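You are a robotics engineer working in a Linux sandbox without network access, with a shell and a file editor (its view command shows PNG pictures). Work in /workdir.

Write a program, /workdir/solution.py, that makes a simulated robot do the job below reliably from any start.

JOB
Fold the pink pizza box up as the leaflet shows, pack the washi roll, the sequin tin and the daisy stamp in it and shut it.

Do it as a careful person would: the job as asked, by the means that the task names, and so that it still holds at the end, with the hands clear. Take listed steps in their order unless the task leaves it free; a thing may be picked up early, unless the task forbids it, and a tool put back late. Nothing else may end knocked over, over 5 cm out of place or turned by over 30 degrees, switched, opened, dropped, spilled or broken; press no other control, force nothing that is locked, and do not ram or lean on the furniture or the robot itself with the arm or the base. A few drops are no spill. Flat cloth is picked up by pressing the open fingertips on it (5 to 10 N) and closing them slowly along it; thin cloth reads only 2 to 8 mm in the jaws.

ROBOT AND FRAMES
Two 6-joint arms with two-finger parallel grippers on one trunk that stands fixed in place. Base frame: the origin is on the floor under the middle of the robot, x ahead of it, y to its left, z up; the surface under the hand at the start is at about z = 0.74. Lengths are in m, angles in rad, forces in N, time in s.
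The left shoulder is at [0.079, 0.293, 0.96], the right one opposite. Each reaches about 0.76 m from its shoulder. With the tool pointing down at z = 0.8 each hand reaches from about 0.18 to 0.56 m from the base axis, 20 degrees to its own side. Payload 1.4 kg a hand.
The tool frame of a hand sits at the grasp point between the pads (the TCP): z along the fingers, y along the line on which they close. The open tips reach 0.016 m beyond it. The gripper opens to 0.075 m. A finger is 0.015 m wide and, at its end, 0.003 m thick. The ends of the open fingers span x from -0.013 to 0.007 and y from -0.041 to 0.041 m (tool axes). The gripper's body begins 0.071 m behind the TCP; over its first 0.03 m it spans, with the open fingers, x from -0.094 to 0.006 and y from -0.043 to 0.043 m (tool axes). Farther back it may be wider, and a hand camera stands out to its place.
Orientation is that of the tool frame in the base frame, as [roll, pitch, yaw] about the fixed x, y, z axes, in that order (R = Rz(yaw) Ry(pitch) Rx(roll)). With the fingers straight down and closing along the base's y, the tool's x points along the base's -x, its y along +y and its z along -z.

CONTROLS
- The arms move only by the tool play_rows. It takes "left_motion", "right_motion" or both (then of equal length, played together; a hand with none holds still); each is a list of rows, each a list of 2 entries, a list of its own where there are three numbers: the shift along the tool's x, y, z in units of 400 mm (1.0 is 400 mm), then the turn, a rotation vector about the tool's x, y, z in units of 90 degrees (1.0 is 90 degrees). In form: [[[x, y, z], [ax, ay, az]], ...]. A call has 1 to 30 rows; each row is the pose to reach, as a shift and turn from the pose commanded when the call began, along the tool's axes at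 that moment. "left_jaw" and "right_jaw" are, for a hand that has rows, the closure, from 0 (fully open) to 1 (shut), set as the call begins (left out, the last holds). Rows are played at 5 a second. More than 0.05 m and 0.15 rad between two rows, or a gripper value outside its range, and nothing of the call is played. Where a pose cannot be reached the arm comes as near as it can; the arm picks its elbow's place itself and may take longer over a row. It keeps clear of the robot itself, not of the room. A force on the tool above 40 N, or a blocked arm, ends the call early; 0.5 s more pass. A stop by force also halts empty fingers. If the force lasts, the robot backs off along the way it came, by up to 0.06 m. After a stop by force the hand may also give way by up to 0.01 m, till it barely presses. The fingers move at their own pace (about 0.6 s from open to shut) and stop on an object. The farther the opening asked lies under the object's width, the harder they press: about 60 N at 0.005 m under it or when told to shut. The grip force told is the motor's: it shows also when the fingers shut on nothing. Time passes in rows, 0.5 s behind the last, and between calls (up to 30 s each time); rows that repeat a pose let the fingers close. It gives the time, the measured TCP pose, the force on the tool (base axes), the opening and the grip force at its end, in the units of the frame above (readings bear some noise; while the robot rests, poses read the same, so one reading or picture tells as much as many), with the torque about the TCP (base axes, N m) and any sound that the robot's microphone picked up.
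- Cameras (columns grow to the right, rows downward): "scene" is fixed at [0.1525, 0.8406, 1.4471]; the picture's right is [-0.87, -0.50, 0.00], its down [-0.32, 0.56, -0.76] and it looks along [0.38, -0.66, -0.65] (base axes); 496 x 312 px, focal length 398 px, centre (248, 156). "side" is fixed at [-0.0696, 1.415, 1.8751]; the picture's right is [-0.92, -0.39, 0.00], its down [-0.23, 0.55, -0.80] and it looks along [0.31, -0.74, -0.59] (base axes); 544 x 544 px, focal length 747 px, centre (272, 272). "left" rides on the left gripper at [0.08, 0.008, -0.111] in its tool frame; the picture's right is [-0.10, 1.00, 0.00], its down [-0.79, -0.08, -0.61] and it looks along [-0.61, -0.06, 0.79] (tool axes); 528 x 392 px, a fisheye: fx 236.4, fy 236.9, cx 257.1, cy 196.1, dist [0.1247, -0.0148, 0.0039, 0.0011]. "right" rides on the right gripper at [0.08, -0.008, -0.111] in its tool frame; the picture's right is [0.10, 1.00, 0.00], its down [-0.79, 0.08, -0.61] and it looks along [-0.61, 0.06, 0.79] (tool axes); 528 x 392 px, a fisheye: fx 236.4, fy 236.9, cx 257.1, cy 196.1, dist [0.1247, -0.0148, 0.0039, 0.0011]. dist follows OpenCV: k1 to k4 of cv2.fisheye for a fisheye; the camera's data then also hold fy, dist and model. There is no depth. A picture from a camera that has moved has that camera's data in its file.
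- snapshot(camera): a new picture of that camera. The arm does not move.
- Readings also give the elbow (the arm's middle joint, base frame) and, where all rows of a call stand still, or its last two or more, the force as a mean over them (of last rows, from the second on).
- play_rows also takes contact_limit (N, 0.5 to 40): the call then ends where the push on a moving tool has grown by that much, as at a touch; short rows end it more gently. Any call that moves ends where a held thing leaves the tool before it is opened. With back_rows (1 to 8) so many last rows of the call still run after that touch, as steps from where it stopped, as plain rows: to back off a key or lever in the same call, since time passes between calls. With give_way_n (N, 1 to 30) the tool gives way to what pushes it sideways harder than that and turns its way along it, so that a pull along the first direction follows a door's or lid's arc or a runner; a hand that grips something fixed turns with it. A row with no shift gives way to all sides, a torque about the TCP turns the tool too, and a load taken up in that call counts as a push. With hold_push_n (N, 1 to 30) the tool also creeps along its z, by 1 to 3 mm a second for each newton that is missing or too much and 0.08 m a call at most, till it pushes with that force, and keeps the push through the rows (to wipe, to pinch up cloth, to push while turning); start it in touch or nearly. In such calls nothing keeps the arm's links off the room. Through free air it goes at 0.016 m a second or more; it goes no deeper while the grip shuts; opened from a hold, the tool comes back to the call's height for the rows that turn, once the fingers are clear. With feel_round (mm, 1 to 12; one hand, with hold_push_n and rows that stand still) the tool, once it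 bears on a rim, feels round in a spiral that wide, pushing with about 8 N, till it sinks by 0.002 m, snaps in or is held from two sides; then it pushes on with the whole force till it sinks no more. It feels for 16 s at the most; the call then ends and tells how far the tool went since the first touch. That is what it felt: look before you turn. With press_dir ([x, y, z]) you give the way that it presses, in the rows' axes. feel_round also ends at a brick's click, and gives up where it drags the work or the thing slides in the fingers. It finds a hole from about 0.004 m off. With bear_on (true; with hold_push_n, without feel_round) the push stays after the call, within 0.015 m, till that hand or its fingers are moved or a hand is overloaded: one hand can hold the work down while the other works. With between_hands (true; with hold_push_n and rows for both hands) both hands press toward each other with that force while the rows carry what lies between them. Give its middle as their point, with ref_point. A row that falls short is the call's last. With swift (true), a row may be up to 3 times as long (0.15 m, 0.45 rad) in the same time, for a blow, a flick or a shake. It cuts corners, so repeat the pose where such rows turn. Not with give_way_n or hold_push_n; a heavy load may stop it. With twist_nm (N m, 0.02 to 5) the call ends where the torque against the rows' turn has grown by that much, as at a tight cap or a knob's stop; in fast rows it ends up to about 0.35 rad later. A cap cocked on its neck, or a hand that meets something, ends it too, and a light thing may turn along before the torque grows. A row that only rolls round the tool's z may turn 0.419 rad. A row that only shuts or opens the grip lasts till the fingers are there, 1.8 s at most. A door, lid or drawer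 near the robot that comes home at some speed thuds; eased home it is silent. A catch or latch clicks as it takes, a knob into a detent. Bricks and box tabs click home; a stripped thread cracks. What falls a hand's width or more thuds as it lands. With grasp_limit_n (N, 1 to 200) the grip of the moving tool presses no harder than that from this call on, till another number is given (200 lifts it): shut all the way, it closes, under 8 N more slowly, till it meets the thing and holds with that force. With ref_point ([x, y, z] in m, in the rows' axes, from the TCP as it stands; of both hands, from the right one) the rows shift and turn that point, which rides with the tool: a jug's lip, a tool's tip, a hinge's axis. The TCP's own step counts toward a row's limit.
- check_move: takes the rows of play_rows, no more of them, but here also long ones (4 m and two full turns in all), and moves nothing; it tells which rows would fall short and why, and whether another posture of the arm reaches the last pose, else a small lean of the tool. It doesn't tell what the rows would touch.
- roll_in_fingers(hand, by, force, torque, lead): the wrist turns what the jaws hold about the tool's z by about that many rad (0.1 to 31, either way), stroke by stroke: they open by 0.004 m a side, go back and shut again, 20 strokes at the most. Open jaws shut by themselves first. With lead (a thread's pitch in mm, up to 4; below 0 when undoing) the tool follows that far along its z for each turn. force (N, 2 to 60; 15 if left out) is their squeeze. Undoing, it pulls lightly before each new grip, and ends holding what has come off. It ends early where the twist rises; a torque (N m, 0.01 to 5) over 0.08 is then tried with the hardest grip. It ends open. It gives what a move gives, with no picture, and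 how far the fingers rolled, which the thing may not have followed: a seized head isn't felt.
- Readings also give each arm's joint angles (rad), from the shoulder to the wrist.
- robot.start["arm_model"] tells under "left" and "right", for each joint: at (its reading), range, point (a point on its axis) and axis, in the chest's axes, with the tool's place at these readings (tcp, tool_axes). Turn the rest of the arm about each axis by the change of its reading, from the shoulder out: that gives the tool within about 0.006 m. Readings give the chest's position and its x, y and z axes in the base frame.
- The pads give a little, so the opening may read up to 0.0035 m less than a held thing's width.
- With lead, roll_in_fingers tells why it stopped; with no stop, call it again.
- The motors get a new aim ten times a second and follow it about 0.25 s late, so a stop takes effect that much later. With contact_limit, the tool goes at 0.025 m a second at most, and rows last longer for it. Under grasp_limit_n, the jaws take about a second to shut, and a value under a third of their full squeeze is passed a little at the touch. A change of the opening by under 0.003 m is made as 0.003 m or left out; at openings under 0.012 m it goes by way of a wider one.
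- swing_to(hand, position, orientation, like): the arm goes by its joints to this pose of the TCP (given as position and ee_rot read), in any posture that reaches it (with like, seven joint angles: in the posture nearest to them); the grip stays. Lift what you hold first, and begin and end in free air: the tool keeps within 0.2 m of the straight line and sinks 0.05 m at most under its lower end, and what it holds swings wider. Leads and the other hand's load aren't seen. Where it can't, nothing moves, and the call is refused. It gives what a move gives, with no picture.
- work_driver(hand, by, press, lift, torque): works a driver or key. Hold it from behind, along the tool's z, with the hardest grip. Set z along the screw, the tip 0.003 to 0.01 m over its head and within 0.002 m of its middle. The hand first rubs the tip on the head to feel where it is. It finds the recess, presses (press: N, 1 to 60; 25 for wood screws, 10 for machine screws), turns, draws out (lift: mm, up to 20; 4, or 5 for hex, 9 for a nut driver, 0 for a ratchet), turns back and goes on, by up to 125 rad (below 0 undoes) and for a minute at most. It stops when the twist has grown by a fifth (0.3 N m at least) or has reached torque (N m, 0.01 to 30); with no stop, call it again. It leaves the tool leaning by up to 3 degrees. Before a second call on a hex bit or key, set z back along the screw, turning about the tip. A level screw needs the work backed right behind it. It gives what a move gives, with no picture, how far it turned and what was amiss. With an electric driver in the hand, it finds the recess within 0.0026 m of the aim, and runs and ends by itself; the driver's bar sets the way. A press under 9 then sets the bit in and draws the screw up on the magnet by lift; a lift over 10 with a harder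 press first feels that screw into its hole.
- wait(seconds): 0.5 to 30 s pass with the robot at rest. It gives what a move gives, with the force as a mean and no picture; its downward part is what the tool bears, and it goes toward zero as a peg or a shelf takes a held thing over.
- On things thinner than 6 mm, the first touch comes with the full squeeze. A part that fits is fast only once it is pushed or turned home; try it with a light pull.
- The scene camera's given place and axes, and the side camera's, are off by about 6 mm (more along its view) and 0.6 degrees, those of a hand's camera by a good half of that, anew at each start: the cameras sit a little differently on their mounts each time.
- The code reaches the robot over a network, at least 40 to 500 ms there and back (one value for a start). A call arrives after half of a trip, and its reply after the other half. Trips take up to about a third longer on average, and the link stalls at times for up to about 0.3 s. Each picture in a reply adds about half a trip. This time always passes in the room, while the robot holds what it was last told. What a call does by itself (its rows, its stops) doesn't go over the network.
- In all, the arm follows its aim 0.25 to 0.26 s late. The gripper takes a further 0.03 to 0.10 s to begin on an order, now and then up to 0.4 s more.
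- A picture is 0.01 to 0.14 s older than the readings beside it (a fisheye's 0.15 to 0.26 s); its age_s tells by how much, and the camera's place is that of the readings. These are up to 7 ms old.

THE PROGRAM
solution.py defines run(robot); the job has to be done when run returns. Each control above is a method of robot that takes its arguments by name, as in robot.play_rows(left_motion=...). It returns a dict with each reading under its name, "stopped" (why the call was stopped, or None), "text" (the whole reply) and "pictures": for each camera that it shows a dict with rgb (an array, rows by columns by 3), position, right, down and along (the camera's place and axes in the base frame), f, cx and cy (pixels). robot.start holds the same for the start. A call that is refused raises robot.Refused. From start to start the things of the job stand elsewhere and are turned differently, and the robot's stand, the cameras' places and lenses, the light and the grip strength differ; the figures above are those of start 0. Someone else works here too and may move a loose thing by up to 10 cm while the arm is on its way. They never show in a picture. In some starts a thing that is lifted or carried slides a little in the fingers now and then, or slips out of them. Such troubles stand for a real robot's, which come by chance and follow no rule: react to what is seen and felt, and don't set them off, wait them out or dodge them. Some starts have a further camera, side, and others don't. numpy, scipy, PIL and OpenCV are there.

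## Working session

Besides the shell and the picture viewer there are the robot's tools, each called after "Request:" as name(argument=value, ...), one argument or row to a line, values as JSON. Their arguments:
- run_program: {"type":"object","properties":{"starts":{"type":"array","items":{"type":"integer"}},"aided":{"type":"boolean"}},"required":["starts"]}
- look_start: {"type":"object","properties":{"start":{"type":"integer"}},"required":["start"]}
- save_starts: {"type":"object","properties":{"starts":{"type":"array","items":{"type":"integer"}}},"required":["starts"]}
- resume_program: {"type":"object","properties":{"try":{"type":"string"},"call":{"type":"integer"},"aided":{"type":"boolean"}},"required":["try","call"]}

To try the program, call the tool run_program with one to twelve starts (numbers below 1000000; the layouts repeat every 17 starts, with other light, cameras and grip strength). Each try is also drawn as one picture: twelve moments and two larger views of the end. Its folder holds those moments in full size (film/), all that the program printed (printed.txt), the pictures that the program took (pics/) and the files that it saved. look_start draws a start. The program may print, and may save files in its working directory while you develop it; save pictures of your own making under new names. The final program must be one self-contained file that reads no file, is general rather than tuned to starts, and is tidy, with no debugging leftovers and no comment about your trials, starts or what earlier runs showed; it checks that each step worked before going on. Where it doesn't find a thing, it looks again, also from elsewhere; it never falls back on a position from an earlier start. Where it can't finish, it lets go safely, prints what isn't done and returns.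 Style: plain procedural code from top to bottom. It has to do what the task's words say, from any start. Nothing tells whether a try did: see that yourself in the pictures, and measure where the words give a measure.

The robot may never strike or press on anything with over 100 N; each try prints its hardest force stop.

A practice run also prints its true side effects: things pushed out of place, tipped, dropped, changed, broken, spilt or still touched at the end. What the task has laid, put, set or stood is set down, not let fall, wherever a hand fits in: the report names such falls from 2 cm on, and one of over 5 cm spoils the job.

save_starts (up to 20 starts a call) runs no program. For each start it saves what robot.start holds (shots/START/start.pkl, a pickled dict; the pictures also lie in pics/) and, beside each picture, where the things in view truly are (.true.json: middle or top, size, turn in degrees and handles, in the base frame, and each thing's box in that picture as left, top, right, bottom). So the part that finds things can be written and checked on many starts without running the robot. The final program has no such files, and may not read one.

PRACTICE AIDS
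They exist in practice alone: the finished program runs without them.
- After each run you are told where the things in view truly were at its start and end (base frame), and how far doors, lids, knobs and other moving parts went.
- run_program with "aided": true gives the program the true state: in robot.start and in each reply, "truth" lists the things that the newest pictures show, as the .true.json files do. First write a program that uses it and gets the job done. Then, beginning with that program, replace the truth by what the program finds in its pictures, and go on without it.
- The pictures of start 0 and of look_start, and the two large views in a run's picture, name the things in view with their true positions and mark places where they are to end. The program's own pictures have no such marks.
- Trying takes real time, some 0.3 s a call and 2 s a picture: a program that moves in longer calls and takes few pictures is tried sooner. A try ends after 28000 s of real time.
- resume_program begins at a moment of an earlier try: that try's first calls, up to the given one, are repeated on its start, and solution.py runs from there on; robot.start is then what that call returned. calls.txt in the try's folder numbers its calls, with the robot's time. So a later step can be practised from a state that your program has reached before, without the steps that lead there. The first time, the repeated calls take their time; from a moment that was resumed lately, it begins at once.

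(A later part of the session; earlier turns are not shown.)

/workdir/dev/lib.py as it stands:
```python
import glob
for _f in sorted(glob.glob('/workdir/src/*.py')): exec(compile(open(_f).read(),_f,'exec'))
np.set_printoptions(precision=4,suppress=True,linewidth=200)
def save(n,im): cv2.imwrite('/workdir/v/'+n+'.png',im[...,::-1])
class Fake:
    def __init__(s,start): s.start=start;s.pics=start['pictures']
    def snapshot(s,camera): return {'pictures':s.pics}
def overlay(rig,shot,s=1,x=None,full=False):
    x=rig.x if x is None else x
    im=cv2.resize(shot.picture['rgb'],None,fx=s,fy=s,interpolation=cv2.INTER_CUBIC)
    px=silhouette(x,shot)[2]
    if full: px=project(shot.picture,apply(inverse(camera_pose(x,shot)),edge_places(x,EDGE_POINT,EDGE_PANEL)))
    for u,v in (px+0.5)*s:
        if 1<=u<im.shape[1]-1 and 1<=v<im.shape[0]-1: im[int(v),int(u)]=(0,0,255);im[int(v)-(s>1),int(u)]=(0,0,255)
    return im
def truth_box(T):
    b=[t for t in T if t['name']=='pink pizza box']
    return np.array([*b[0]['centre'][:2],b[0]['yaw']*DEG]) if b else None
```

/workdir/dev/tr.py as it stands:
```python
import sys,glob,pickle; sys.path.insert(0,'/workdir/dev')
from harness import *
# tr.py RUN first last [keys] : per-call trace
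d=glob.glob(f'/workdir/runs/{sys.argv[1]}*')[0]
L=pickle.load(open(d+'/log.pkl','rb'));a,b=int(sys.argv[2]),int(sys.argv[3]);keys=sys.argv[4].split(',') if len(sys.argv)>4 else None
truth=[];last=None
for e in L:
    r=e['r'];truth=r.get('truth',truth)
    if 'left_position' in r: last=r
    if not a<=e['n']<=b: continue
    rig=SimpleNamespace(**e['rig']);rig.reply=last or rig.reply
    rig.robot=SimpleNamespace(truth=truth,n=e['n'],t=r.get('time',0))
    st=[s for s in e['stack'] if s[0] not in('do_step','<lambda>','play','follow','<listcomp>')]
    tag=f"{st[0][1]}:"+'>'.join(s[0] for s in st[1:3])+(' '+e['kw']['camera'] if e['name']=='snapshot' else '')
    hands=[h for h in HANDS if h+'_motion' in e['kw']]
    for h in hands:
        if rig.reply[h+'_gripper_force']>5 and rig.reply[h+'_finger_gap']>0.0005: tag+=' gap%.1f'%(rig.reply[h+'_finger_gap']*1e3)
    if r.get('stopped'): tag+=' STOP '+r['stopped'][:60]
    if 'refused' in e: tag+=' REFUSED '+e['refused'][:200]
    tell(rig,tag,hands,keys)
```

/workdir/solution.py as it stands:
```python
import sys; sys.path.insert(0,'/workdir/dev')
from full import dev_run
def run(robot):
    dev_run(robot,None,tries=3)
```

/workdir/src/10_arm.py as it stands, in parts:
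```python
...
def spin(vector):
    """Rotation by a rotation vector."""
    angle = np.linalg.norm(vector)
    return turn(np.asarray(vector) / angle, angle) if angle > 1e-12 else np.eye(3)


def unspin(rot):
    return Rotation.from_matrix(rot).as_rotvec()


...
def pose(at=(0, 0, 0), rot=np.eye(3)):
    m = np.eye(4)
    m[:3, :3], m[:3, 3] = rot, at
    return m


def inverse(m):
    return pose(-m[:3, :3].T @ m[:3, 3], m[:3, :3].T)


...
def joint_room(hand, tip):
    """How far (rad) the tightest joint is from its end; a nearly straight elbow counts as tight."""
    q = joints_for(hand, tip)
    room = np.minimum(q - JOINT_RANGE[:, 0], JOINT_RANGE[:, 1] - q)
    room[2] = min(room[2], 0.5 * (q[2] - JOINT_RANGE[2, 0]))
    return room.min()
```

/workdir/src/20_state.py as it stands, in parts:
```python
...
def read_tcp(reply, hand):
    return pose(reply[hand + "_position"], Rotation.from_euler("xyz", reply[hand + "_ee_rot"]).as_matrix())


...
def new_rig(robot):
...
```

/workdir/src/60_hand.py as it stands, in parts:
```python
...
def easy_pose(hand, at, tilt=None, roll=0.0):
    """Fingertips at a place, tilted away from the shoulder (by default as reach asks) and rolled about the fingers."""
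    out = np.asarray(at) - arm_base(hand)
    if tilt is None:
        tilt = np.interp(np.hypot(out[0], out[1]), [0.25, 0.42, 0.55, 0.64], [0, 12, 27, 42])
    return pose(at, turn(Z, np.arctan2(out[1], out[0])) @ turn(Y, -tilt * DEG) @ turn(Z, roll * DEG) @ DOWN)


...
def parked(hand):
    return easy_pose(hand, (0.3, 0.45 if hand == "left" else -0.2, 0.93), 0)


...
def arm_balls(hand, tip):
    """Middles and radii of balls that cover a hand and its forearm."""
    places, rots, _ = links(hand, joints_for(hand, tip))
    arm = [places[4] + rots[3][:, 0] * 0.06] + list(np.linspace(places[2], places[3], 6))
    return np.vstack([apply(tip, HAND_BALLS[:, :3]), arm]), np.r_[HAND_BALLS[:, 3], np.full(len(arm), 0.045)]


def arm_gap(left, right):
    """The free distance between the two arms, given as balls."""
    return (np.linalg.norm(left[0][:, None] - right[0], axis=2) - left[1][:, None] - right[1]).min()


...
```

```bash
cd /workdir; python3 dev/tr.py 080_start9 108 130 Ls,Rs,Rfe,Rbe | cut -c1-200; python3 dev/tr.py 080_start9 180 208 Ls,Rs,Lfe | cut -c1-200
```

```text
[108 0s] 100:take left Ls=84 Rs=-0 box 345,221,-90 est+1-9+0
[109 0s] 100:take right Ls=84 Rs=-0 box 345,221,-90 est+1-9+0
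[110 264s] 69:take_by_side>pinch Ls=84 Rs=-0 Rfe=0 Rbe=0 box 345,221,-90 est+0-2+0 |l at -71,-2,68.7 err 1.6,-2.4,-4.1 F [0 1 3]
[111 266s] 69:take_by_side>pinch Ls=84 Rs=-0 Rfe=0 box 345,221,-90 est+0-2+0 |l at -76,-2,32.7 err -1.2,-2.1,-0.1 F [ 0 -1  2]
[112 268s] 69:take_by_side>pinch gap2.1 Ls=94 Rs=0 Rfe=0 box 344,222,-90 est+1-3+0 |l at -76,-2,32.2 err -1.6,-2.0,-0.6 F [1 0 5]
[113 270s] 69:take_by_side>bend gap2.1 Ls=93 Rs=0 Rfe=0 box 349,213,-91 est-4+6+1 |l at -68,3,33.6 err -1.3,-2.7,-1.3 F [ 0 -4  1]
[114 273s] 70:travel Ls=93 Rs=0 Rfe=0 Rbe=0 box 349,213,-91 est+1-3+1 |r at 129,-3,85.9 err -0.8,-2.7,-4.1 F [ 4 -3  0]
[115 275s] 71:bear gap2.1 Ls=94 Rs=0 Rfe=0 Rbe=0 box 349,212,-90 est+1-2+0 |l at -76,-3,32.6 err -1.0,-2.9,-2.3 F [-1 -4 19]
[116 0s] 72:look>take right Ls=94 Rs=0 Rfe=0 Rbe=0 box 349,212,-90 est+1-2+0
[117 281s] 73:raise_side>get_under Ls=94 Rs=0 Rfe=0 Rbe=0 box 349,212,-90 est-1-2-0 |r at 128,-10,17.6 err 1.7,-0.9,-1.5 F [0 0 2]
[118 283s] 73:raise_side>get_under Ls=94 Rs=0 Rfe=0 Rbe=0 box 349,212,-90 est-1-2-0 |r at 129,-13,6.6 err 4.2,-3.2,1.5 F [ 6 -4  8]
[119 284s] 73:raise_side>get_under Ls=94 Rs=-0 Rfe=0 Rbe=0 box 349,212,-90 est-1-2-0 |r at 114,-10,5.6 err 1.2,-0.3,0.5 F [10 -5  5]
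[120 291s] 73:raise_side>get_under Ls=100 Rs=0 Rfe=0 Rbe=0 box 348,222,-91 tilt 4 est+0-12+1 |r at 105,-5,19.5 err 2.5,-2.6,-5.8 F [ 4 -2  2]
[121 293s] 73:raise_side>go Ls=98 Rs=0 Rfe=0 Rbe=0 box 349,222,-91 tilt 1 est-1-12+1 |r at 105,-2,16.3 err 2.8,-2.4,-3.2 F [ 2 -3  2]
[122 296s] 74:let_go>bear gap2.1 Ls=98 Rs=0 Rfe=0 Rbe=0 box 349,222,-91 tilt 1 est-1-12+1 |l at -83,-1,32.2 err -7.8,-2.4,-2.7 F [-2 -2  1]
[123 297s] 74:let_go>set_jaw Ls=86 Rs=0 Rfe=0 Rbe=0 box 349,222,-91 tilt 1 est-1-12+1 |l at -79,-1,32.3 err -3.6,-2.6,-2.6 F [-2 -3  0]
[124 299s] 74:let_go>go Ls=84 Rs=0 Rfe=0 Rbe=0 box 349,222,-91 tilt 1 est-1-12+1 |l at -77,1,75.1 err -3.8,-0.9,0.3 F [ 0 -1 -3]
[125 302s] 75:travel Ls=84 Rs=0 Rfe=0 Rbe=0 box 349,223,-91 tilt 1 est-1-13+1 |l at -238,-52,187.9 err 1.7,-3.2,-2.1 F [ 0 -1 -3]
[126 304s] 76:shut_on_card>set_jaw gap2.4 Ls=84 Rs=11 Rfe=0 Rbe=0 box 348,232,-90 tilt 2 est+0-22-0 |r at 104,-2,17.9 err 1.6,-2.2,-1.6 F [ 2 -2  3]
[127 307s] 77:bend STOP stopped in row 10 (right hand): the held thing left the tool Ls=84 Rs=-1 Rfe=0 Rbe=0 box 351,263,-88 est-3-53-2 |r at 94,-3,21.7 err 19.3,-2.9,-11.2 F [1 0 0]
[128 309s] 31:set_jaw Ls=84 Rs=-1 Rfe=0 Rbe=0 box 351,263,-88 est-3-53-2 |l at -238,-53,186.5 err 0.8,-1.4,-1.5 F [-1  2  2]
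[129 310s] 34:go Ls=84 Rs=-1 Rfe=0 Rbe=0 box 351,263,-88 est-3-53-2 |l at -236,-54,216.9 err 2.9,-2.7,-11.1 F [ 0  0 -2]
[130 312s] 31:set_jaw Ls=84 Rs=-1 Rfe=0 Rbe=0 box 351,263,-88 est-3-53-2 |r at 96,-4,17.7 err 0.2,-0.4,-2.9 F [ 6 -3  1]
[180 450s] 89:carry>take_by_side Ls=84 Rs=84 Lfe=-1 box 354,221,-89 est+0-4-0 |l at -67,-8,59.8 err 4.8,-7.6,-13.0 F [ 0 -1  1]
[181 452s] 89:carry>take_by_side Ls=84 Rs=84 Lfe=-1 box 354,221,-89 est+0-4-0 |l at -72,-9,18.8 err 2.3,-8.8,-14.1 F [2 1 3]
[182 454s] 89:carry>take_by_side gap2.1 Ls=94 Rs=84 Lfe=-1 box 353,216,-89 est+1+1-0 |l at -73,-8,18.4 err 1.7,-8.5,-14.4 F [1 0 5]
[183 457s] 89:carry>take_by_side gap2.1 Ls=92 Rs=84 Lfe=-1 box 349,294,-100 tilt 1 est+5-77+11 |l at -151,2,20.9 err 4.5,-8.7,-13.9 F [ 1 -5  1]
[184 462s] 89:carry>take_by_side gap2.1 Ls=91 Rs=84 Lfe=-1 box 402,365,-154 tilt 1 est-52-65+54 |l at -123,96,19.7 err 4.8,-10.0,-15.2 F [ 1 -3  1]
[185 463s] 89:carry>let_go gap2.1 Ls=91 Rs=84 Lfe=-1 box 402,365,-154 tilt 1 est+8+10+0 |l at -64,-2,19.7 err 10.7,-1.9,-15.2 F [ 3 -1  1]
[186 464s] 89:carry>let_go Ls=84 Rs=84 Lfe=-1 box 402,365,-154 est+8+10+0 |l at -64,-1,19.1 err 10.4,-0.7,-15.7 F [ 2 -1  2]
[187 466s] 89:carry>let_go Ls=84 Rs=84 Lfe=-1 box 402,365,-154 est+8+10+0 |l at -64,-0,57.9 err 7.9,-0.3,-16.9 F [ 0  0 -2]
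[188 470s] 89:carry>look_down Ls=84 Rs=84 Lfe=-1 box 402,365,-154 est+8+10+0 |l at 84,-21,120.0 err 5.9,0.9,-10.0 F [-5  1  0] |r at 222,272,128.7 err -1.4,-3.2,-1.3 F [4 2 0]
[189 0s] 89:carry>look_down left Ls=84 Rs=84 Lfe=-1 box 402,365,-154 est+8+10+0
[190 0s] 89:carry>look_down right Ls=84 Rs=84 Lfe=-1 box 402,365,-154 est+8+10+0
[191 477s] 92:hold_down>travel Rs=84 box 402,365,-154 est+1-2+0 |r at 29,177,17.1 err 3.5,-1.2,-4.6 F [-1  1  1]
[192 478s] 92:hold_down>go Rs=84 box 402,365,-154 est+1-2+0 |r at 28,176,7.5 err 1.9,-2.4,0.9 F [0 0 3]
[193 479s] 92:hold_down>bear Rs=84 box 402,365,-154 est+1-2+0 |r at 26,176,8.9 err 0.1,-2.2,2.2 F [2 1 8]
[194 484s] 94:pinch>travel Ls=84 Lfe=-1 box 402,365,-154 est+1-2+0 |l at -64,-106,59.6 err 8.6,-2.7,-14.2 F [-1  1  1]
[195 486s] 94:pinch>go Ls=84 Lfe=-1 box 402,365,-154 est+1-2+0 |l at -66,-105,19.1 err 9.1,-2.3,-14.8 F [0 1 2]
[196 488s] 94:pinch>shut_on_card gap2.1 Ls=92 Lfe=-1 box 400,365,-153 est+3-2-1 |l at -71,-106,19.0 err 4.0,-3.4,-14.9 F [2 0 3]
[197 495s] 95:bend gap2.1 Ls=90 Lfe=115 box 397,364,-152 est+6-1-2 |l at -35,-53,19.5 err 20.0,-19.0,-13.5 F [-4 -1  0]
[198 497s] 95:bend gap2.4 Ls=86 Rs=84 Lfe=130 box 401,357,-143 est+2+6-11 |l at -35,-43,21.0 err 19.8,-8.6,-11.9 F [-3 -1  1]
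[199 506s] 96: Ls=85 Rs=84 Lfe=131 box 401,356,-143 est+2+7-11
[200 510s] 97:bend gap2.1 Ls=85 Lfe=77 box 402,356,-143 tilt 1 est+1+7-11 |l at -23,-74,23.4 err 14.9,-6.1,-8.7 F [ 7 -3  4]
[201 511s] 98:let_go>bear gap2.1 Ls=85 Lfe=77 box 402,357,-143 tilt 1 est+1+6-11 |l at -23,-74,23.5 err 14.8,-6.1,-8.6 F [ 6 -3  4]
[202 512s] 98:let_go>set_jaw Ls=85 Lfe=77 box 402,357,-143 est+1+6-11 |l at -26,-69,20.2 err 11.9,-1.5,-11.9 F [3 0 2]
[203 514s] 98:let_go>go Ls=85 Lfe=77 box 402,357,-143 est+1+6-11 |l at -27,-68,58.8 err 8.5,-0.6,-13.2 F [ 1 -1 -2]
[204 515s] 99:lift_off>bear Ls=85 Lfe=77 box 402,357,-143 est+1+6-11 |r at 20,179,7.6 err -5.8,0.5,0.9 F [1 1 5]
[205 518s] 99:lift_off>go Ls=85 Lfe=77 box 402,357,-143 est+1+6-11 |r at 25,180,84.6 err -0.9,1.7,-5.4 F [ 1  1 -3]
[206 521s] 100:look_down>look_from Ls=85 Rs=84 Lfe=77 box 402,357,-143 est+1+6-11 |l at 69,-28,119.0 err 1.8,0.8,-11.0 F [-3  0  1] |r at 211,272,127.2 err -1.6,4.6,-2.8 F [-5 -3  1]
[207 0s] 100:look_down>look_from left Ls=85 Rs=84 Lfe=77 box 402,357,-143 est+1+6-11
[208 0s] 100:look_down>look_from right Ls=85 Rs=84 Lfe=77 box 402,357,-143 est+1+6-11
```

```bash
cd /workdir; python3 dev/tr.py 080_start9 267 311 Ls,Rs,Rbe | cut -c1-200
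```

```text
[267 682s] 92:hold_down>travel Ls=85 Rs=86 Rbe=-8 box 366,331,-10 est-0-3-0 |r at -44,-138,16.9 err -0.1,-3.0,-3.7 F [0 1 2]
[268 683s] 92:hold_down>go Ls=85 Rs=86 Rbe=-8 box 366,331,-10 est-0-3-0 |r at -43,-136,6.7 err 0.2,-1.4,1.1 F [ 0 -1  2]
[269 684s] 92:hold_down>bear Ls=85 Rs=86 Rbe=-8 box 366,331,-10 est-0-3-0 |r at -43,-135,7.1 err 0.8,-0.4,1.6 F [ 0 -5  7]
[270 689s] 94:pinch>travel Rs=86 Rbe=-8 box 366,331,-10 est-0-3-0 |l at 74,100,57.0 err -5.8,-3.0,-17.1 F [0 1 2]
[271 692s] 94:pinch>go Rs=86 Rbe=-8 box 366,331,-10 est-0-3-0 |l at 70,99,18.4 err -7.8,-3.7,-15.8 F [1 1 2]
[272 694s] 94:pinch>shut_on_card gap2.1 Rs=87 Rbe=-1 box 364,332,-9 est+2-4-1 |l at 74,100,18.2 err -3.9,-2.6,-16.0 F [ 0 -1  3]
[273 701s] 95:bend gap2.1 Ls=85 Rs=78 Rbe=114 box 360,335,-7 est+6-7-3 |l at 42,58,22.9 err -15.7,24.2,-12.1 F [-3  0  2]
[274 703s] 95:bend gap2.4 Ls=85 Rs=73 Rbe=126 box 348,334,1 est+18-6-11 |l at 31,56,23.7 err -27.4,21.8,-11.3 F [1 7 1]
[275 712s] 96: Ls=85 Rs=73 Rbe=129 box 347,334,1 est+19-6-11
[276 716s] 97:bend gap2.4 Rs=74 Rbe=82 box 357,329,-3 tilt 1 est+9-1-7 |l at 35,73,26.3 err -6.2,5.8,-9.5 F [3 5 5]
[277 717s] 98:let_go>bear gap2.4 Rs=74 Rbe=82 box 357,329,-3 tilt 1 est+9-1-7 |l at 35,73,26.3 err -6.1,5.8,-9.5 F [2 5 5]
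[278 718s] 98:let_go>set_jaw Rs=74 Rbe=77 box 358,329,-3 est+8-1-7 |l at 34,64,24.4 err -6.8,-3.7,-11.3 F [3 2 1]
[279 720s] 98:let_go>go Ls=85 Rs=74 Rbe=76 box 358,329,-3 est+8-1-7 |l at 35,64,60.2 err -7.8,-3.6,-15.5 F [ 0  1 -1]
[280 721s] 99:lift_off>bear Ls=85 Rs=74 Rbe=76 box 358,329,-3 est+8-1-7 |r at -36,-140,6.0 err 7.1,-5.5,0.5 F [-1 -6  6]
[281 724s] 99:lift_off>go Rs=74 Rbe=76 box 357,330,-3 est+9-2-7 |r at -40,-136,86.5 err 3.1,-1.3,-3.5 F [-1 -1 -3]
[282 727s] 100:look_down>look_from Ls=85 Rs=74 Rbe=76 box 357,330,-3 est+9-2-7 |l at -44,23,119.1 err -2.7,-2.6,-10.9 F [3 1 1] |r at 23,-304,127.2 err 6.2,-4.6,-2.8 F [2 5 0]
[283 0s] 100:look_down>look_from left Ls=85 Rs=74 Rbe=76 box 357,330,-3 est+9-2-7
[284 0s] 100:look_down>look_from right Ls=85 Rs=74 Rbe=76 box 357,330,-3 est+9-2-7
[285 737s] 89:carry>take_by_side Ls=85 Rs=74 Rbe=76 box 357,330,-3 est+2-4-0 |l at -83,-4,60.1 err -9.2,-4.1,-12.9 F [0 0 1]
[286 739s] 89:carry>take_by_side Ls=85 Rs=74 Rbe=76 box 357,330,-3 est+2-4-0 |l at -84,-3,22.3 err -9.2,-2.7,-10.8 F [1 0 2]
[287 741s] 89:carry>take_by_side gap2.4 Ls=92 Rs=74 Rbe=76 box 351,330,-4 est+8-4+1 |l at -85,-2,21.5 err -9.3,-2.4,-11.6 F [-2 -1  4]
[288 743s] 89:carry>take_by_side gap2.1 Ls=92 Rs=74 Rbe=76 box 365,335,-9 tilt 1 est-6-9+6 |l at -70,11,24.6 err -6.5,-2.5,-10.5 F [-3 -2  1]
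[289 744s] 89:carry>let_go gap2.1 Ls=92 Rs=74 Rbe=76 box 365,335,-9 tilt 1 est+5-5-1 |l at -81,-3,24.6 err -6.2,-3.2,-10.5 F [-3 -1  1]
[290 745s] 89:carry>let_go Ls=85 Rs=74 Rbe=76 box 365,335,-9 est+5-5-1 |l at -84,-4,24.4 err -9.1,-4.0,-10.7 F [-2 -2  1]
[291 747s] 89:carry>let_go Ls=85 Rs=74 Rbe=76 box 365,335,-9 est+5-5-1 |l at -80,-3,65.2 err -6.8,-3.0,-9.8 F [-1  0 -2]
[292 751s] 89:carry>look_down Ls=85 Rs=74 Rbe=76 box 365,335,-9 est+5-5-1 |l at -51,17,116.9 err -6.4,-5.8,-13.1 F [-5 -1 -1] |r at 18,-309,128.0 err 5.6,-6.2,-2.0 F [ 2  3 -1]
[293 0s] 89:carry>look_down left Ls=85 Rs=74 Rbe=76 box 365,335,-9 est+5-5-1
[294 0s] 89:carry>look_down right Ls=85 Rs=74 Rbe=76 box 365,335,-9 est+5-5-1
[295 757s] 92:hold_down>travel Ls=85 Rs=74 Rbe=76 box 365,335,-9 est+1-5-0 |r at -43,-137,16.1 err 0.1,-2.1,-4.5 F [ 0 -1  2]
[296 758s] 92:hold_down>go Ls=85 Rs=74 Rbe=76 box 365,335,-9 est+1-5-0 |r at -43,-136,6.2 err 0.2,-1.5,0.6 F [ 1 -1  4]
[297 759s] 92:hold_down>bear Ls=85 Rs=74 Rbe=76 box 365,335,-9 est+1-5-0 |r at -43,-135,7.0 err 0.3,-0.1,1.5 F [ 1  3 12]
[298 762s] 94:pinch>travel Rs=74 Rbe=76 box 365,335,-9 est+1-5-0 |l at 37,77,60.7 err -8.2,-2.1,-15.0 F [ 0 -1  1]
[299 764s] 94:pinch>go Rs=74 Rbe=76 box 365,335,-9 est+1-5-0 |l at 36,76,19.9 err -7.4,-3.3,-15.9 F [0 1 2]
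[300 766s] 94:pinch>shut_on_card gap2.4 Rs=80 Rbe=70 box 368,333,-11 tilt 1 est-2-3+2 |l at 39,81,18.9 err -4.0,1.5,-16.9 F [1 3 5]
[301 772s] 95:bend gap2.4 Ls=85 Rs=76 Rbe=135 box 354,340,-3 est+12-10-6 |l at 32,44,17.8 err -26.4,10.2,-17.3 F [ 2  4 -2]
[302 780s] 96: Ls=85 Rs=76 Rbe=136 box 354,340,-3 est+12-10-6
[303 784s] 97:bend gap2.1 Rs=78 Rbe=86 box 364,335,-7 tilt 1 est+2-5-2 |l at 30,72,22.0 err -11.1,4.6,-13.9 F [0 2 2]
[304 785s] 98:let_go>bear gap2.1 Rs=78 Rbe=86 box 364,335,-7 tilt 1 est+2-5-2 |l at 30,72,22.0 err -11.0,4.5,-13.9 F [1 2 2]
[305 787s] 98:let_go>set_jaw Ls=85 Rs=78 Rbe=81 box 365,335,-7 est+1-5-2 |l at 32,66,21.9 err -8.7,-1.3,-14.0 F [2 1 1]
[306 789s] 98:let_go>go Ls=85 Rs=78 Rbe=81 box 365,335,-7 est+1-5-2 |l at 36,66,62.0 err -7.1,-1.5,-13.9 F [-1  0 -2]
[307 790s] 99:lift_off>bear Ls=85 Rs=78 Rbe=81 box 365,335,-7 est+1-5-2 |r at -40,-136,6.2 err 3.0,-0.9,0.7 F [ 0 -3  6]
[308 792s] 99:lift_off>go Ls=85 Rs=78 Rbe=81 box 365,335,-7 est+1-5-2 |r at -43,-138,85.0 err 0.2,-3.1,-5.0 F [ 0 -2 -2]
[309 795s] 100:look_down>look_from Ls=85 Rs=78 Rbe=81 box 365,335,-7 est+1-5-2 |l at -42,19,119.1 err -2.0,-4.3,-10.9 F [3 1 1] |r at 16,-307,132.0 err 3.2,-4.9,2.0 F [2 4 0]
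[310 0s] 100:look_down>look_from left Ls=85 Rs=78 Rbe=81 box 365,335,-7 est+1-5-2
[311 0s] 100:look_down>look_from right Ls=85 Rs=78 Rbe=81 box 365,335,-7 est+1-5-2
```

```bash
cd /workdir; cat dev/harness.py | head -80; python3 - <<'E'
import pickle
L=pickle.load(open('runs/080_start9/log.pkl','rb'))
for e in L:
    if e['n'] in (126,127,128): print(e['n'],{k:v for k,v in e['r'].items() if k not in('truth','pictures')},'\n')
L=pickle.load(open('runs/080_start1/log.pkl','rb'))
for e in L:
    if e['n'] in (118,): print(e['n'],{k:v for k,v in e['r'].items() if k not in('truth','pictures')},'\n')
E
```

```text
import sys,pickle,time,os,traceback
import lib
from lib import *
SHORT={'left side':'Ls','right side':'Rs','left front ear':'Lfe','right front ear':'Rfe','left back ear':'Lbe','right back ear':'Rbe','front wall':'fw','wall top':'top','inner wall':'in','back wall':'bw','lid':'lid','left lid wing':'Lw','right lid wing':'Rw','lid flap':'flap'}
class Spy:
    def __init__(s,robot): s.r=robot;s.start=robot.start;s.Refused=robot.Refused;s.n=0;s.log=[];s.truth=robot.start.get('truth',[]);s.rig=None;s.t=robot.start['time']
    def __getattr__(s,name):
        def f(**kw):
            s.n+=1
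            r=getattr(s.r,name)(**kw)
            if 'truth' in r: s.truth=r['truth']
            s.t=r.get('time',s.t)
            odd=[k+': '+str(r[k])[:150] for k in r if not k.startswith(('left_','right_','chest','left joints','right joints')) and k not in ('time','text','pictures','truth','taken') and r[k] is not None]
            if odd: print('   [%d]'%s.n,odd)
            s.log.append(dict(n=s.n,name=name,kw=kw,r={k:v for k,v in r.items() if k!='text'},rig=packrig(s.rig) if s.rig else None))
            return r
        return f
def packrig(rig):
    import copy
    return {k:copy.deepcopy(v) for k,v in vars(rig).items() if k!='robot'}
def angles(rig):
    return {SHORT[t['name'][15:]]:t['now'] for t in rig.robot.truth if 'now' in t}
def tell(rig,tag='',hands=(),keys=None):
    a=angles(rig);b=[t for t in rig.robot.truth if t['name']=='pink pizza box']
    s=f"[{rig.robot.n} {rig.robot.t:.0f}s] {tag} "+' '.join(f'{k}={a[k]:.0f}' for k in SHORT.values() if k in a and (abs(a[k])>0.9 if keys is None else k in keys))
    if b: s+=f" box {b[0]['centre'][0]*1e3:.0f},{b[0]['centre'][1]*1e3:.0f},{b[0]['yaw']:.0f}"+(f" tilt {b[0]['tilt']}" if b[0]['tilt'] else '')
    B=inverse(box_pose(rig.x))
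    if b:
        e=rig.x[SLOT['box']]-truth_box(rig.robot.truth);s+=f" est{e[0]*1e3:+.0f}{e[1]*1e3:+.0f}{((e[2]/DEG+180)%360-180):+.0f}"
    if b and getattr(rig,'things',None):
        TB=inverse(pose((*b[0]['centre'][:2],TABLE),turn(Z,b[0]['yaw']*DEG)))
        for t in rig.robot.truth:
            if t['name'] in rig.things and (keys is None or t['name'][0]+t['name'][1] in keys):
                p=apply(TB,t['centre'])*1e3;e=(rig.things[t['name']][:2]-t['centre'][:2])*1e3
                s+=f" {t['name'][:2]}({p[0]:.0f},{p[1]:.0f},{p[2]:.0f}"+(f" tilt{t['tilt']}" if t.get('tilt') else '')+(f" e{e[0]:+.0f}{e[1]:+.0f}" if abs(e).max()<30 else '')+")"
    for h in hands:
        p=(B@tip_pose(rig,h))[:3,3]*1e3;e=p-(B@rig.aim[h])[:3,3]*1e3
        s+=f" |{h[0]} at {p[0]:.0f},{p[1]:.0f},{p[2]:.1f} err {e[0]:.1f},{e[1]:.1f},{e[2]:.1f} F {np.round(B[:3,:3]@rig.reply[h+'_wrist_force']).astype(int)}"
    print(s)
def mark(rig,name):
    d=packrig(rig);d['n']=rig.robot.n
    pickle.dump(d,open(f'mark_{name}.pkl','wb'));print(f'MARK {name} call {rig.robot.n}')
def begin(robot,resume=None):
    spy=Spy(robot)
    if resume:
        d=pickle.load(open('/workdir/runs/%s/mark_%s.pkl'%resume,'rb'));spy.n=d.pop('n')
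        rig=SimpleNamespace(robot=spy,**d)
        if not hasattr(rig,'push'): rig.push={'left':np.zeros(3),'right':-Z*8}
        if not hasattr(rig,'things'): rig.things={}
        k=ENDS[-1]-len(rig.x);rig.x=np.pad(rig.x,(0,k));rig.cov=np.pad(rig.cov,(0,k))
        if 'left_position' in robot.start: rig.reply=robot.start
    else: rig=new_rig(spy)
    spy.rig=rig
    return rig
def finish(rig): pickle.dump(rig.robot.log,open('log.pkl','wb'))
def tz(rig,name):
    t=[t for t in rig.robot.truth if t['name']=='pink pizza box '+name]
    return round((t[0]['centre'][2]-TABLE)*1e3) if t else None
126 {'stopped': None, 'time': 303.9, 'left_position': [0.2982, 0.4506, 0.9427], 'left_ee_rot': [-3.113, -0.004, -2.606], 'left_wrist_force': [-0.2, -1.4, -2.1], 'left_mean force': [-0.34, -0.78, -2.33], 'left_wrist_torque': [0.08, -0.02, -0.01], 'left_finger_gap': 0.0301, 'left_gripper_force': 0.0, 'left_joint angles': [-0.574, 0.218, 0.0, 1.733, 1.196, 1.543, -0.038], 'left_elbow': [0.1249, 0.342, 1.218], 'right_position': [0.3454, 0.0967, 0.7667], 'right_ee_rot': [2.183, 0.067, 2.948], 'right_wrist_force': [-2.2, -2.1, 3.3], 'right_mean force': [-2.49, -1.48, 2.92], 'right_wrist_torque': [0.06, 0.11, -0.05], 'right_finger_gap': 0.0024, 'right_gripper_force': 54.1, 'right_joint angles': [0.712, 0.841, 0.0, 2.051, -0.613, 1.075, 1.103], 'right_elbow': [0.2239, -0.1581, 1.1361], "right joints allow a turn about the tool's z of": [0.873, -3.142], 'chest position': [0.0001, -0.0001, 0.9601], 'chest axes': [[1.0, 0.0, 0.0], [0.0, 1.0, 0.0], [0.0, 0.0, 1.0]]} 

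127 {'stopped': 'stopped in row 10 (right hand): the held thing left the tool; the commanded pose is now the measured one', 'time': 307.2, 'left_position': [0.2988, 0.4508, 0.9426], 'left_ee_rot': [-3.115, -0.002, -2.606], 'left_wrist_force': [0.3, -0.1, -0.3], 'left_wrist_torque': [0.02, 0.02, 0.02], 'left_finger_gap': 0.0301, 'left_gripper_force': 0.1, 'left_joint angles': [-0.574, 0.218, 0.0, 1.731, 1.194, 1.545, -0.037], 'left_elbow': [0.1249, 0.342, 1.218], 'right_position': [0.3415, 0.114, 0.7762], 'right_ee_rot': [2.838, 0.161, 3.042], 'right_wrist_force': [-0.5, -0.7, 0.3], 'right_wrist_torque': [-0.02, 0.0, 0.01], 'right_finger_gap': 0.0, 'right_gripper_force': 36.8, 'right_joint angles': [0.888, 0.866, 0.0, 1.447, 0.489, 1.534, 0.97], 'right_elbow': [0.1991, -0.1278, 1.1312], "right joints allow a turn about the tool's z of": [1.047, -3.142], 'chest position': [0.0001, -0.0001, 0.9601], 'chest axes': [[1.0, 0.0, 0.0], [0.0, 1.0, 0.0], [0.0, 0.0, 1.0]], 'stopped in row 10 (right hand)': 'the held thing left the tool; the commanded pose is now the measured one'} 

128 {'stopped': None, 'time': 308.6, 'left_position': [0.2974, 0.45, 0.9411], 'left_ee_rot': [-3.115, -0.005, -2.606], 'left_wrist_force': [2.2, 0.8, 1.5], 'left_mean force': [2.15, 1.59, 1.47], 'left_wrist_torque': [-0.04, 0.02, 0.0], 'left_finger_gap': 0.042, 'left_gripper_force': 0.1, 'left_joint angles': [-0.574, 0.218, 0.0, 1.738, 1.192, 1.545, -0.037], 'left_elbow': [0.1249, 0.342, 1.218], 'right_position': [0.3416, 0.114, 0.7763], 'right_ee_rot': [2.838, 0.161, 3.04], 'right_wrist_force': [0.5, 1.0, -0.2], 'right_mean force': [-0.11, -0.07, 0.15], 'right_wrist_torque': [-0.01, 0.06, 0.0], 'right_finger_gap': 0.0, 'right_gripper_force': 37.1, 'right_joint angles': [0.888, 0.866, 0.0, 1.447, 0.489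, 1.534, 0.97], 'right_elbow': [0.1991, -0.1278, 1.1312], "left joints allow a turn about the tool's z of": [2.094, -2.094], 'chest position': [0.0001, -0.0001, 0.9601], 'chest axes': [[1.0, 0.0, 0.0], [0.0, 1.0, 0.0], [0.0, 0.0, 1.0]]} 

118 {'stopped': None, 'time': 282.1, 'left_position': [0.3419, 0.1104, 0.8333], 'left_ee_rot': [2.243, 0.185, 2.978], 'left_wrist_force': [-3.7, 5.7, 1.3], 'left_wrist_torque': [-0.08, 0.04, 0.06], 'left_finger_gap': 0.0396, 'left_gripper_force': 0.2, 'left_joint angles': [0.846, 0.981, 0.0, 1.244, 1.499, 2.318, 1.005], 'left_elbow': [0.2189, 0.1209, 1.107], 'left hand out of reach, approached as far as the arm can': 'row 13 (row 13: the arm would meet the other arm; short by 0.006 m and 0.017 rad)', 'right_position': [0.2959, -0.1965, 0.9485], 'right_ee_rot': [3.133, 0.019, -2.754], 'right_wrist_force': [2.0, 0.8, -0.1], 'right_wrist_torque': [0.12, 0.03, -0.09], 'right_finger_gap': 0.0745, 'right_gripper_force': 0.1, 'right_joint angles': [0.405, 0.101, 0.0, 1.84, 1.182, 1.562, 0.019], 'right_elbow': [0.1031, -0.2819, 1.223], "left joints allow a turn about the tool's z of": [0.0, -0.873], 'chest position': [-0.0002, 0.0001, 0.96], 'chest axes': [[1.0, 0.0, 0.0], [0.0, 1.0, 0.0], [0.0, 0.0, 1.0]]} 
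```

```bash
cd /workdir; cat > dev/meets.py <<'E'
import sys,glob,pickle; sys.path.insert(0,'/workdir/dev')
from harness import *
ev=[]
for d in sorted(glob.glob('/workdir/runs/*/log.pkl')):
    try: L=pickle.load(open(d,'rb'))
    except Exception as x: continue
    for e in L:
        r=e['r']
        for k,v in r.items():
            if 'out of reach' in k and 'other arm' in str(v):
                tips={h:read_tcp(r,h)@inverse(TIP_TO_TCP) for h in HANDS}
                a,b=(arm_balls(h,tips[h]) for h in HANDS)
                D=np.linalg.norm(a[0][:,None]-b[0],axis=2)-a[1][:,None]-b[1]
                i,j=np.unravel_index(D.argmin(),D.shape)
                print(d.split('/')[-2],e['n'],k[:5],v[-60:],'gap %.0f'%(D.min()*1e3),i,j,[s[0] for s in e.get('stack',[])][1:4])
E
python3 dev/meets.py
```

```text
031_start14 147 left  rm would meet the other arm; short by 0.004 m and 0.105 rad) gap -23 11 11 []
046_start14 291 left   arm would meet the other arm; short by 0.008 m and 0.0 rad) gap 18 0 11 []
047_start14 291 left   arm would meet the other arm; short by 0.009 m and 0.0 rad) gap 23 0 11 []
072_start0 312 right rm would meet the other arm; short by 0.006 m and 0.017 rad) gap -3 3 11 ['go', 'follow', 'play']
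073_start0 280 left  rm would meet the other arm; short by 0.004 m and 0.035 rad) gap -13 11 4 ['roll_inner_wall', 'travel', 'follow']
073_start0 281 left  rm would meet the other arm; short by 0.012 m and 0.035 rad) gap -13 11 4 ['withdraw', 'set_jaw', 'follow']
073_start0 282 left  rm would meet the other arm; short by 0.015 m and 0.017 rad) gap -14 11 4 ['withdraw', 'go', 'follow']
073_start0 284 right  arm would meet the other arm; short by 0.008 m and 0.0 rad) gap -13 11 4 ['withdraw', 'go', 'follow']
073_start0 285 left  rm would meet the other arm; short by 0.019 m and 0.017 rad) gap -11 11 4 ['withdraw', 'travel', 'follow']
073_start0 286 right rm would meet the other arm; short by 0.019 m and 0.017 rad) gap -13 11 4 ['withdraw', 'travel', 'follow']
073_start0 287 left  rm would meet the other arm; short by 0.011 m and 0.035 rad) gap -13 11 4 ['set_jaw', 'follow', 'play']
073_start0 288 left  rm would meet the other arm; short by 0.012 m and 0.017 rad) gap -11 11 4 ['go', 'follow', 'play']
073_start0 289 right rm would meet the other arm; short by 0.011 m and 0.035 rad) gap -10 11 4 ['set_jaw', 'follow', 'play']
073_start0 290 right rm would meet the other arm; short by 0.009 m and 0.017 rad) gap -17 11 4 ['go', 'follow', 'play']
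073_start0 291 left  rm would meet the other arm; short by 0.015 m and 0.017 rad) gap -9 11 4 ['travel', 'follow', 'play']
073_start0 292 right  arm would meet the other arm; short by 0.014 m and 0.0 rad) gap -18 11 4 ['travel', 'follow', 'play']
077_start0 379 right rm would meet the other arm; short by 0.013 m and 0.035 rad) gap 7 5 11 ['<lambda>', 'pack', 'travel']
080_start1 118 left  rm would meet the other arm; short by 0.006 m and 0.017 rad) gap 20 17 4 ['fold_right_side', 'pinch', 'travel']
080_start1 120 left  rm would meet the other arm; short by 0.011 m and 0.035 rad) gap 20 17 4 ['withdraw', 'go', 'follow']
080_start1 303 right rm would meet the other arm; short by 0.006 m and 0.017 rad) gap 2 11 11 ['roll_inner_wall', 'look_from', 'travel']
080_start1 304 left  rm would meet the other arm; short by 0.008 m and 0.017 rad) gap 3 11 11 ['withdraw', 'set_jaw', 'follow']
080_start1 305 left  rm would meet the other arm; short by 0.016 m and 0.017 rad) gap 2 11 11 ['withdraw', 'go', 'follow']
080_start1 306 right rm would meet the other arm; short by 0.008 m and 0.017 rad) gap 2 11 11 ['withdraw', 'set_jaw', 'follow']
080_start1 398 left  arm would meet the other arm; short by 0.002 m and 0.07 rad) gap 9 11 17 ['fold_right_wing', 'fold_on_lid', 'bend']
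080_start1 400 left  rm would meet the other arm; short by 0.008 m and 0.017 rad) gap 9 11 17 ['withdraw', 'go', 'follow']
080_start1 401 right rm would meet the other arm; short by 0.009 m and 0.035 rad) gap 9 11 17 ['withdraw', 'set_jaw', 'follow']
```

```bash
cd /workdir; cat dev/lib.py; cat > dev/probe_meet.py <<'E'
import sys,pickle; sys.path.insert(0,'/workdir/dev')
from harness import *
def rows_for(rig,hand,tips):
    back=inverse(rig.ordered[hand]);rows=[back@t@TIP_TO_TCP for t in tips]
    return [[(m[:3, 3] / 0.4).tolist(), (unspin(m[:3, :3]) / (np.pi / 2)).tolist()] for m in rows]
def run(robot):
    rig=new_rig(robot)
    L=[easy_pose('left',(0.36,y,0.85),20) for y in np.linspace(0.2,-0.02,12)]+[easy_pose('left',(0.36,y,0.85),20) for y in np.linspace(-0.02,0.2,6)]
    R=[easy_pose('right',(0.36,0.03,0.85),20)]*18
    r=robot.check_move(left_motion=rows_for(rig,'left',L),right_motion=rows_for(rig,'right',R))
    print(r)
    print([round(arm_gap(arm_balls('left',a),arm_balls('right',b))*1e3) for a,b in zip(L,R)])
    t=parked('left')@TIP_TO_TCP
    r=robot.swing_to(hand='left',position=t[:3,3].tolist(),orientation=Rotation.from_matrix(t[:3,:3]).as_euler('xyz').tolist())
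    print(r['text'],t[:3,3])
    r=robot.swing_to(hand='left',position=t[:3,3].tolist(),orientation=Rotation.from_matrix(t[:3,:3]).as_euler('xyz').tolist(),like=r['left_joint angles'])
    print(r['text'],t[:3,3])
E
printf "import sys; sys.path.insert(0,'/workdir/dev')\nfrom probe_meet import run\n" > solution.py
```

```text
import glob
for _f in sorted(glob.glob('/workdir/src/*.py')): exec(compile(open(_f).read(),_f,'exec'))
np.set_printoptions(precision=4,suppress=True,linewidth=200)
def save(n,im): cv2.imwrite('/workdir/v/'+n+'.png',im[...,::-1])
class Fake:
    def __init__(s,start): s.start=start;s.pics=start['pictures']
    def snapshot(s,camera): return {'pictures':s.pics}
def overlay(rig,shot,s=1,x=None,full=False):
    x=rig.x if x is None else x
    im=cv2.resize(shot.picture['rgb'],None,fx=s,fy=s,interpolation=cv2.INTER_CUBIC)
    px=silhouette(x,shot)[2]
    if full: px=project(shot.picture,apply(inverse(camera_pose(x,shot)),edge_places(x,EDGE_POINT,EDGE_PANEL)))
    for u,v in (px+0.5)*s:
        if 1<=u<im.shape[1]-1 and 1<=v<im.shape[0]-1: im[int(v),int(u)]=(0,0,255);im[int(v)-(s>1),int(u)]=(0,0,255)
    return im
def truth_box(T):
    b=[t for t in T if t['name']=='pink pizza box']
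    return np.array([*b[0]['centre'][:2],b[0]['yaw']*DEG]) if b else None
```

Request:
run_program(
  starts=[0],
  aided=true,
)

```text
start 0: the program ran to its end; ended at 3 s after 3 calls; force stops 0; side effects: none; picture: runs/081_start0/film.png
truly, at the start (base frame, m): pink pizza box middle [0.422, 0.224, 0.741], turned -38.0 degrees; washi roll middle [0.449, -0.203, 0.752], turned 47.0 degrees; pink pizza box inside top [0.423, 0.225, 0.743], turned -38.0 degrees; sequin tin middle [0.412, -0.137, 0.752], turned 59.0 degrees; daisy stamp middle [0.346, -0.103, 0.753], turned 39.0 degrees; pink pizza box front wall middle [0.364, 0.151, 0.741], turned to -0.0 degrees (shut 90.0, open 0.0); pink pizza box wall top middle [0.347, 0.129, 0.741], turned to -0.0 degrees (shut 90.0, open 0.0); pink pizza box inner wall middle [0.331, 0.108, 0.741], turned to 0.0 degrees (shut 90.0, open 0.0); pink pizza box left front ear middle [0.284, 0.211, 0.741], turned to -0.0 degrees (shut 90.0, open 0.0); pink pizza box left side middle [0.343, 0.286, 0.741], turned to -0.0 degrees (shut 90.0, open 0.0); pink pizza box right front ear middle [0.442, 0.087, 0.741], turned to -0.0 degrees (shut 90.0, open 0.0); pink pizza box right side middle [0.501, 0.162, 0.741], turned to -0.0 degrees (shut 90.0, open 0.0); goods tray middle [0.404, -0.146, 0.746], turned 47.0 degrees; pink pizza box back wall middle [0.479, 0.298, 0.741], turned to -0.0 degrees (shut 90.0, open 0.0); pink pizza box left back ear middle [0.4, 0.359, 0.741], turned to 0.0 degrees (shut 90.0, open 0.0); pink pizza box right back ear middle [0.558, 0.235, 0.741], turned to 0.0 degrees (shut 90.0, open 0.0)
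truly, at the end (base frame, m): pink pizza box middle [0.422, 0.224, 0.741], turned -38.0 degrees; washi roll middle [0.449, -0.203, 0.752], turned 47.0 degrees; pink pizza box inside top [0.423, 0.225, 0.743], turned -38.0 degrees; sequin tin middle [0.412, -0.137, 0.752], turned 59.0 degrees; daisy stamp middle [0.346, -0.103, 0.753], turned 39.0 degrees; pink pizza box left back ear middle [0.4, 0.359, 0.741], turned to 0.0 degrees (shut 90.0, open 0.0); pink pizza box left lid wing middle [0.465, 0.425, 0.741], turned to 0.0 degrees (shut 90.0, open 0.0); pink pizza box left side middle [0.343, 0.286, 0.741], turned to -0.0 degrees (shut 90.0, open 0.0); goods tray middle [0.404, -0.146, 0.746], turned 47.0 degrees; pink pizza box back wall middle [0.479, 0.298, 0.741], turned to -0.0 degrees (shut 90.0, open 0.0); pink pizza box left front ear middle [0.284, 0.211, 0.741], turned to -0.0 degrees (shut 90.0, open 0.0); pink pizza box lid middle [0.534, 0.367, 0.741], turned to 0.0 degrees (shut 90.0, open 0.0); pink pizza box lid flap middle [0.585, 0.432, 0.741], turned to 0.0 degrees (shut 90.0, open 0.0); pink pizza box inner wall middle [0.331, 0.108, 0.741], turned to 0.0 degrees (shut 90.0, open 0.0); pink pizza box front wall middle [0.364, 0.151, 0.741], turned to -0.0 degrees (shut 90.0, open 0.0); pink pizza box right front ear middle [0.442, 0.087, 0.741], turned to -0.0 degrees (shut 90.0, open 0.0)
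truly, parts that move: pink pizza box front wall turns from 90 (shut) to 0 (open) degrees: -0 at the start, -0 to -0 on the way, -0 at the end; pink pizza box wall top turns from 90 (shut) to 0 (open) degrees: -0 at the start, -0 to -0 on the way, -0 at the end; pink pizza box inner wall turns from 90 (shut) to 0 (open) degrees: 0 at the start, 0 to 0 on the way, 0 at the end; pink pizza box left front ear turns from 90 (shut) to 0 (open) degrees: -0 at the start, -0 to -0 on the way, -0 at the end; pink pizza box left side turns from 90 (shut) to 0 (open) degrees: -0 at the start, -0 to -0 on the way, -0 at the end; pink pizza box right front ear turns from 90 (shut) to 0 (open) degrees: -0 at the start, -0 to -0 on the way, -0 at the end; pink pizza box right side turns from 90 (shut) to 0 (open) degrees: -0 at the start, -0 to -0 on the way, -0 at the end; pink pizza box back wall turns from 90 (shut) to 0 (open) degrees: -0 at the start, -0 to -0 on the way, -0 at the end
moves': 'turns', 'axis': [-0.62, -0.79, 0.0], 'pivot': [0.482, 0.177, 0.741], 'now': -0.0, 'shut_open': [90.0, 0.0]}, {'name': 'goods tray', 'centre': [0.404, -0.146, 0.746], 'size': [0.14, 0.23, 0.012], 'yaw': 47.0, 'tilt': 0, 'foot_top_z': [0.74, 0.752]}, {'name': 'pink pizza box back wall', 'centre': [0.479, 0.298, 0.741], 'moves': 'turns', 'axis': [0.79, -0.62, 0.0], 'pivot': [0.465, 0.279, 0.741], 'now': -0.0, 'shut_open': [90.0, 0.0]}, {'name': 'pink pizza box left back ear', 'centre': [0.4, 0.359, 0.741], 'handles': [[0.42, 0.369, 0.741]], 'moves': 'turns', 'axis': [0.79, -0.62, 0.0], 'pivot': [0.383, 0.338, 0.741], 'now': 0.0, 'shut_open': [90.0, 0.0]}, {'name': 'pink pizza box right back ear', 'centre': [0.558, 0.235, 0.741], 'handles': [[0.567, 0.254, 0.741]], 'moves': 'turns', 'axis': [0.79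, -0.62, 0.0], 'pivot': [0.542, 0.213, 0.741], 'now': 0.0, 'shut_open': [90.0, 0.0]}], 'pictures': {}}
[25, 3, -18, -39, -59, -65, -84, -71, -69, -61, -74, -72, -72, -63, -79, -64, -23, 25]
time: 1.7
left_position: [0.3019, 0.4513, 0.9432]
left_ee_rot: [3.124, -0.014, -2.558]
left_wrist_force: [3.9, 1.7, 1.3]
left_wrist_torque: [-0.02, 0.04, 0.09]
left_finger_gap: 0.0749
left_gripper_force: 0.0
left_joint angles: [-0.553, 0.241, 0.0, 1.703, 1.213, 1.588, 0.03]
left_elbow: [0.1309, 0.3441, 1.216]
right_position: [0.3006, -0.1441, 0.9934]
right_ee_rot: [3.129, -0.002, -3.136]
right_wrist_force: [0.5, -0.8, -0.3]
right_wrist_torque: [0.02, 0.0, -0.01]
right_finger_gap: 0.0749
right_gripper_force: 0.0
right_joint angles: [0.496, 0.199, 0.0, 1.553, 1.386, 1.559, 0.49]
right_elbow: [0.1231, -0.2659, 1.219]
chest position: [0.0001, -0.0, 0.9601]
chest axes: [[1.0, 0.0001, 0.0], [-0.0001, 1.0, 0.0], [0.0, 0.0, 1.0]] [0.3   0.45  0.946]
time: 2.6
left_position: [0.3007, 0.4524, 0.9432]
left_ee_rot: [3.127, -0.016, -2.574]
left_wrist_force: [2.7, 2.7, 1.3]
left_wrist_torque: [0.01, 0.04, 0.04]
left_finger_gap: 0.0749
left_gripper_force: 0.1
left_joint angles: [-0.557, 0.241, 0.0, 1.705, 1.213, 1.585, 0.01]
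left_elbow: [0.1301, 0.3439, 1.2161]
right_position: [0.3007, -0.1442, 0.9934]
right_ee_rot: [3.129, -0.002, -3.136]
right_wrist_force: [0.5, -0.9, -0.3]
right_wrist_torque: [-0.01, 0.02, 0.04]
right_finger_gap: 0.0749
right_gripper_force: 0.0
right_joint angles: [0.496, 0.199, 0.0, 1.553, 1.386, 1.559, 0.49]
right_elbow: [0.1231, -0.2659, 1.219]
chest position: [0.0001, -0.0, 0.9601]
chest axes: [[1.0, 0.0, 0.0], [0.0, 1.0, 0.0], [0.0, 0.0, 1.0]] [0.3   0.45  0.946]
```

```bash
cd /workdir; head -c 1500 runs/081_start0/printed.txt
```

```text
{'stopped': None, 'text': 'left hand would fall short: row 4, 5, 6, 7, 8, 9, 10, 11, 12, 13, 14, 15, 16 (row 4: the arm would meet the other arm; short by 0.006 m and 0.017 rad; another posture of the arm reaches the last pose)', 'left hand would fall short': 'row 4, 5, 6, 7, 8, 9, 10, 11, 12, 13, 14, 15, 16 (row 4: the arm would meet the other arm; short by 0.006 m and 0.017 rad; another posture of the arm reaches the last pose)', 'truth': [{'name': 'pink pizza box', 'centre': [0.422, 0.224, 0.741], 'size': [0.153, 0.138, 0.003], 'yaw': -38.0, 'tilt': 0, 'foot_top_z': [0.74, 0.743]}, {'name': 'washi roll', 'centre': [0.449, -0.203, 0.752], 'size': [0.044, 0.044, 0.016], 'yaw': 47.0, 'tilt': 0, 'foot_top_z': [0.744, 0.76]}, {'name': 'pink pizza box inside', 'top': [0.423, 0.225, 0.743], 'size': [0.126, 0.101], 'yaw': -38.0}, {'name': 'sequin tin', 'centre': [0.412, -0.137, 0.752], 'size': [0.046, 0.046, 0.017], 'yaw': 59.0, 'tilt': 0, 'foot_top_z': [0.744, 0.761]}, {'name': 'daisy stamp', 'centre': [0.346, -0.103, 0.753], 'size': [0.048, 0.032, 0.018], 'yaw': 39.0, 'tilt': 0, 'foot_top_z': [0.744, 0.762]}, {'name': 'pink pizza box front wall', 'centre': [0.364, 0.151, 0.741], 'moves': 'turns', 'axis': [-0.79, 0.62, 0.0], 'pivot':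 [0.379, 0.17, 0.741], 'now': -0.0, 'shut_open': [90.0, 0.0]}, {'name': 'pink pizza box wall top', 'centre': [0.347, 0.129, 0.741], 'moves': 'turns', 'axis': [-0.79, 0.62, 0.0], 'pivot': [0.35, 0.132, 0.741], 'now': -0.0, 'shut_open': [90.0, 0.0]}, {'
```

```bash
cd /workdir; cat > dev/mkpairs.py <<'E'
import sys,glob,pickle; sys.path.insert(0,'/workdir/dev')
from harness import *
rng=np.random.default_rng(0)
pairs=[]
for d in sorted(glob.glob('/workdir/runs/080*/log.pkl')):
    for e in pickle.load(open(d,'rb')):
        r=e['r']
        if 'left_position' in r:
            t={h:read_tcp(r,h)@inverse(TIP_TO_TCP) for h in HANDS}
            g=arm_gap(*(arm_balls(h,t[h]) for h in HANDS))
            if g<0.09 and min(joint_room(h,t[h]) for h in HANDS)>0.03: pairs.append((g,t['left'],t['right']))
print(len(pairs))
calls=[]
while len(calls)<400:
    g,L,R=pairs[rng.integers(len(pairs))]
    rows=[(L,R)]
    for k in range(600):
        if len(rows)==30: break
        l,r=(pose(m[:3,3]+rng.normal(size=3)*0.025+np.array([0,-s*rng.uniform(0,max(g,0)+0.02)/2,0]),spin(rng.normal(size=3)*0.1)@m[:3,:3]) for m,s in((L,1),(R,-1)))
        if min(joint_room('left',l),joint_room('right',r))<0.05: continue
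        if -0.045<arm_gap(arm_balls('left',l),arm_balls('right',r))<0.045: rows.append((l,r))
    if len(rows)==30: calls.append(rows)
pickle.dump(calls,open('/workdir/dev/pairs.pkl','wb'))
E
python3 dev/mkpairs.py; cat > dev/probe_meet.py <<'E'
import sys,pickle; sys.path.insert(0,'/workdir/dev')
from harness import *
def rows_for(rig,hand,tips):
    back=inverse(rig.ordered[hand]);rows=[back@t@TIP_TO_TCP for t in tips]
    return [[(m[:3, 3] / 0.4).tolist(), (unspin(m[:3, :3]) / (np.pi / 2)).tolist()] for m in rows]
def run(robot):
    rig=new_rig(robot);out=[]
    for rows in pickle.load(open('/workdir/dev/pairs.pkl','rb')):
        try: r=robot.check_move(left_motion=rows_for(rig,'left',[a for a,b in rows]),right_motion=rows_for(rig,'right',[b for a,b in rows]))['text']
        except robot.Refused as x: r='REFUSED '+str(x)
        out.append(r)
    pickle.dump(out,open('out.pkl','wb'))
E
```

```text
667
```

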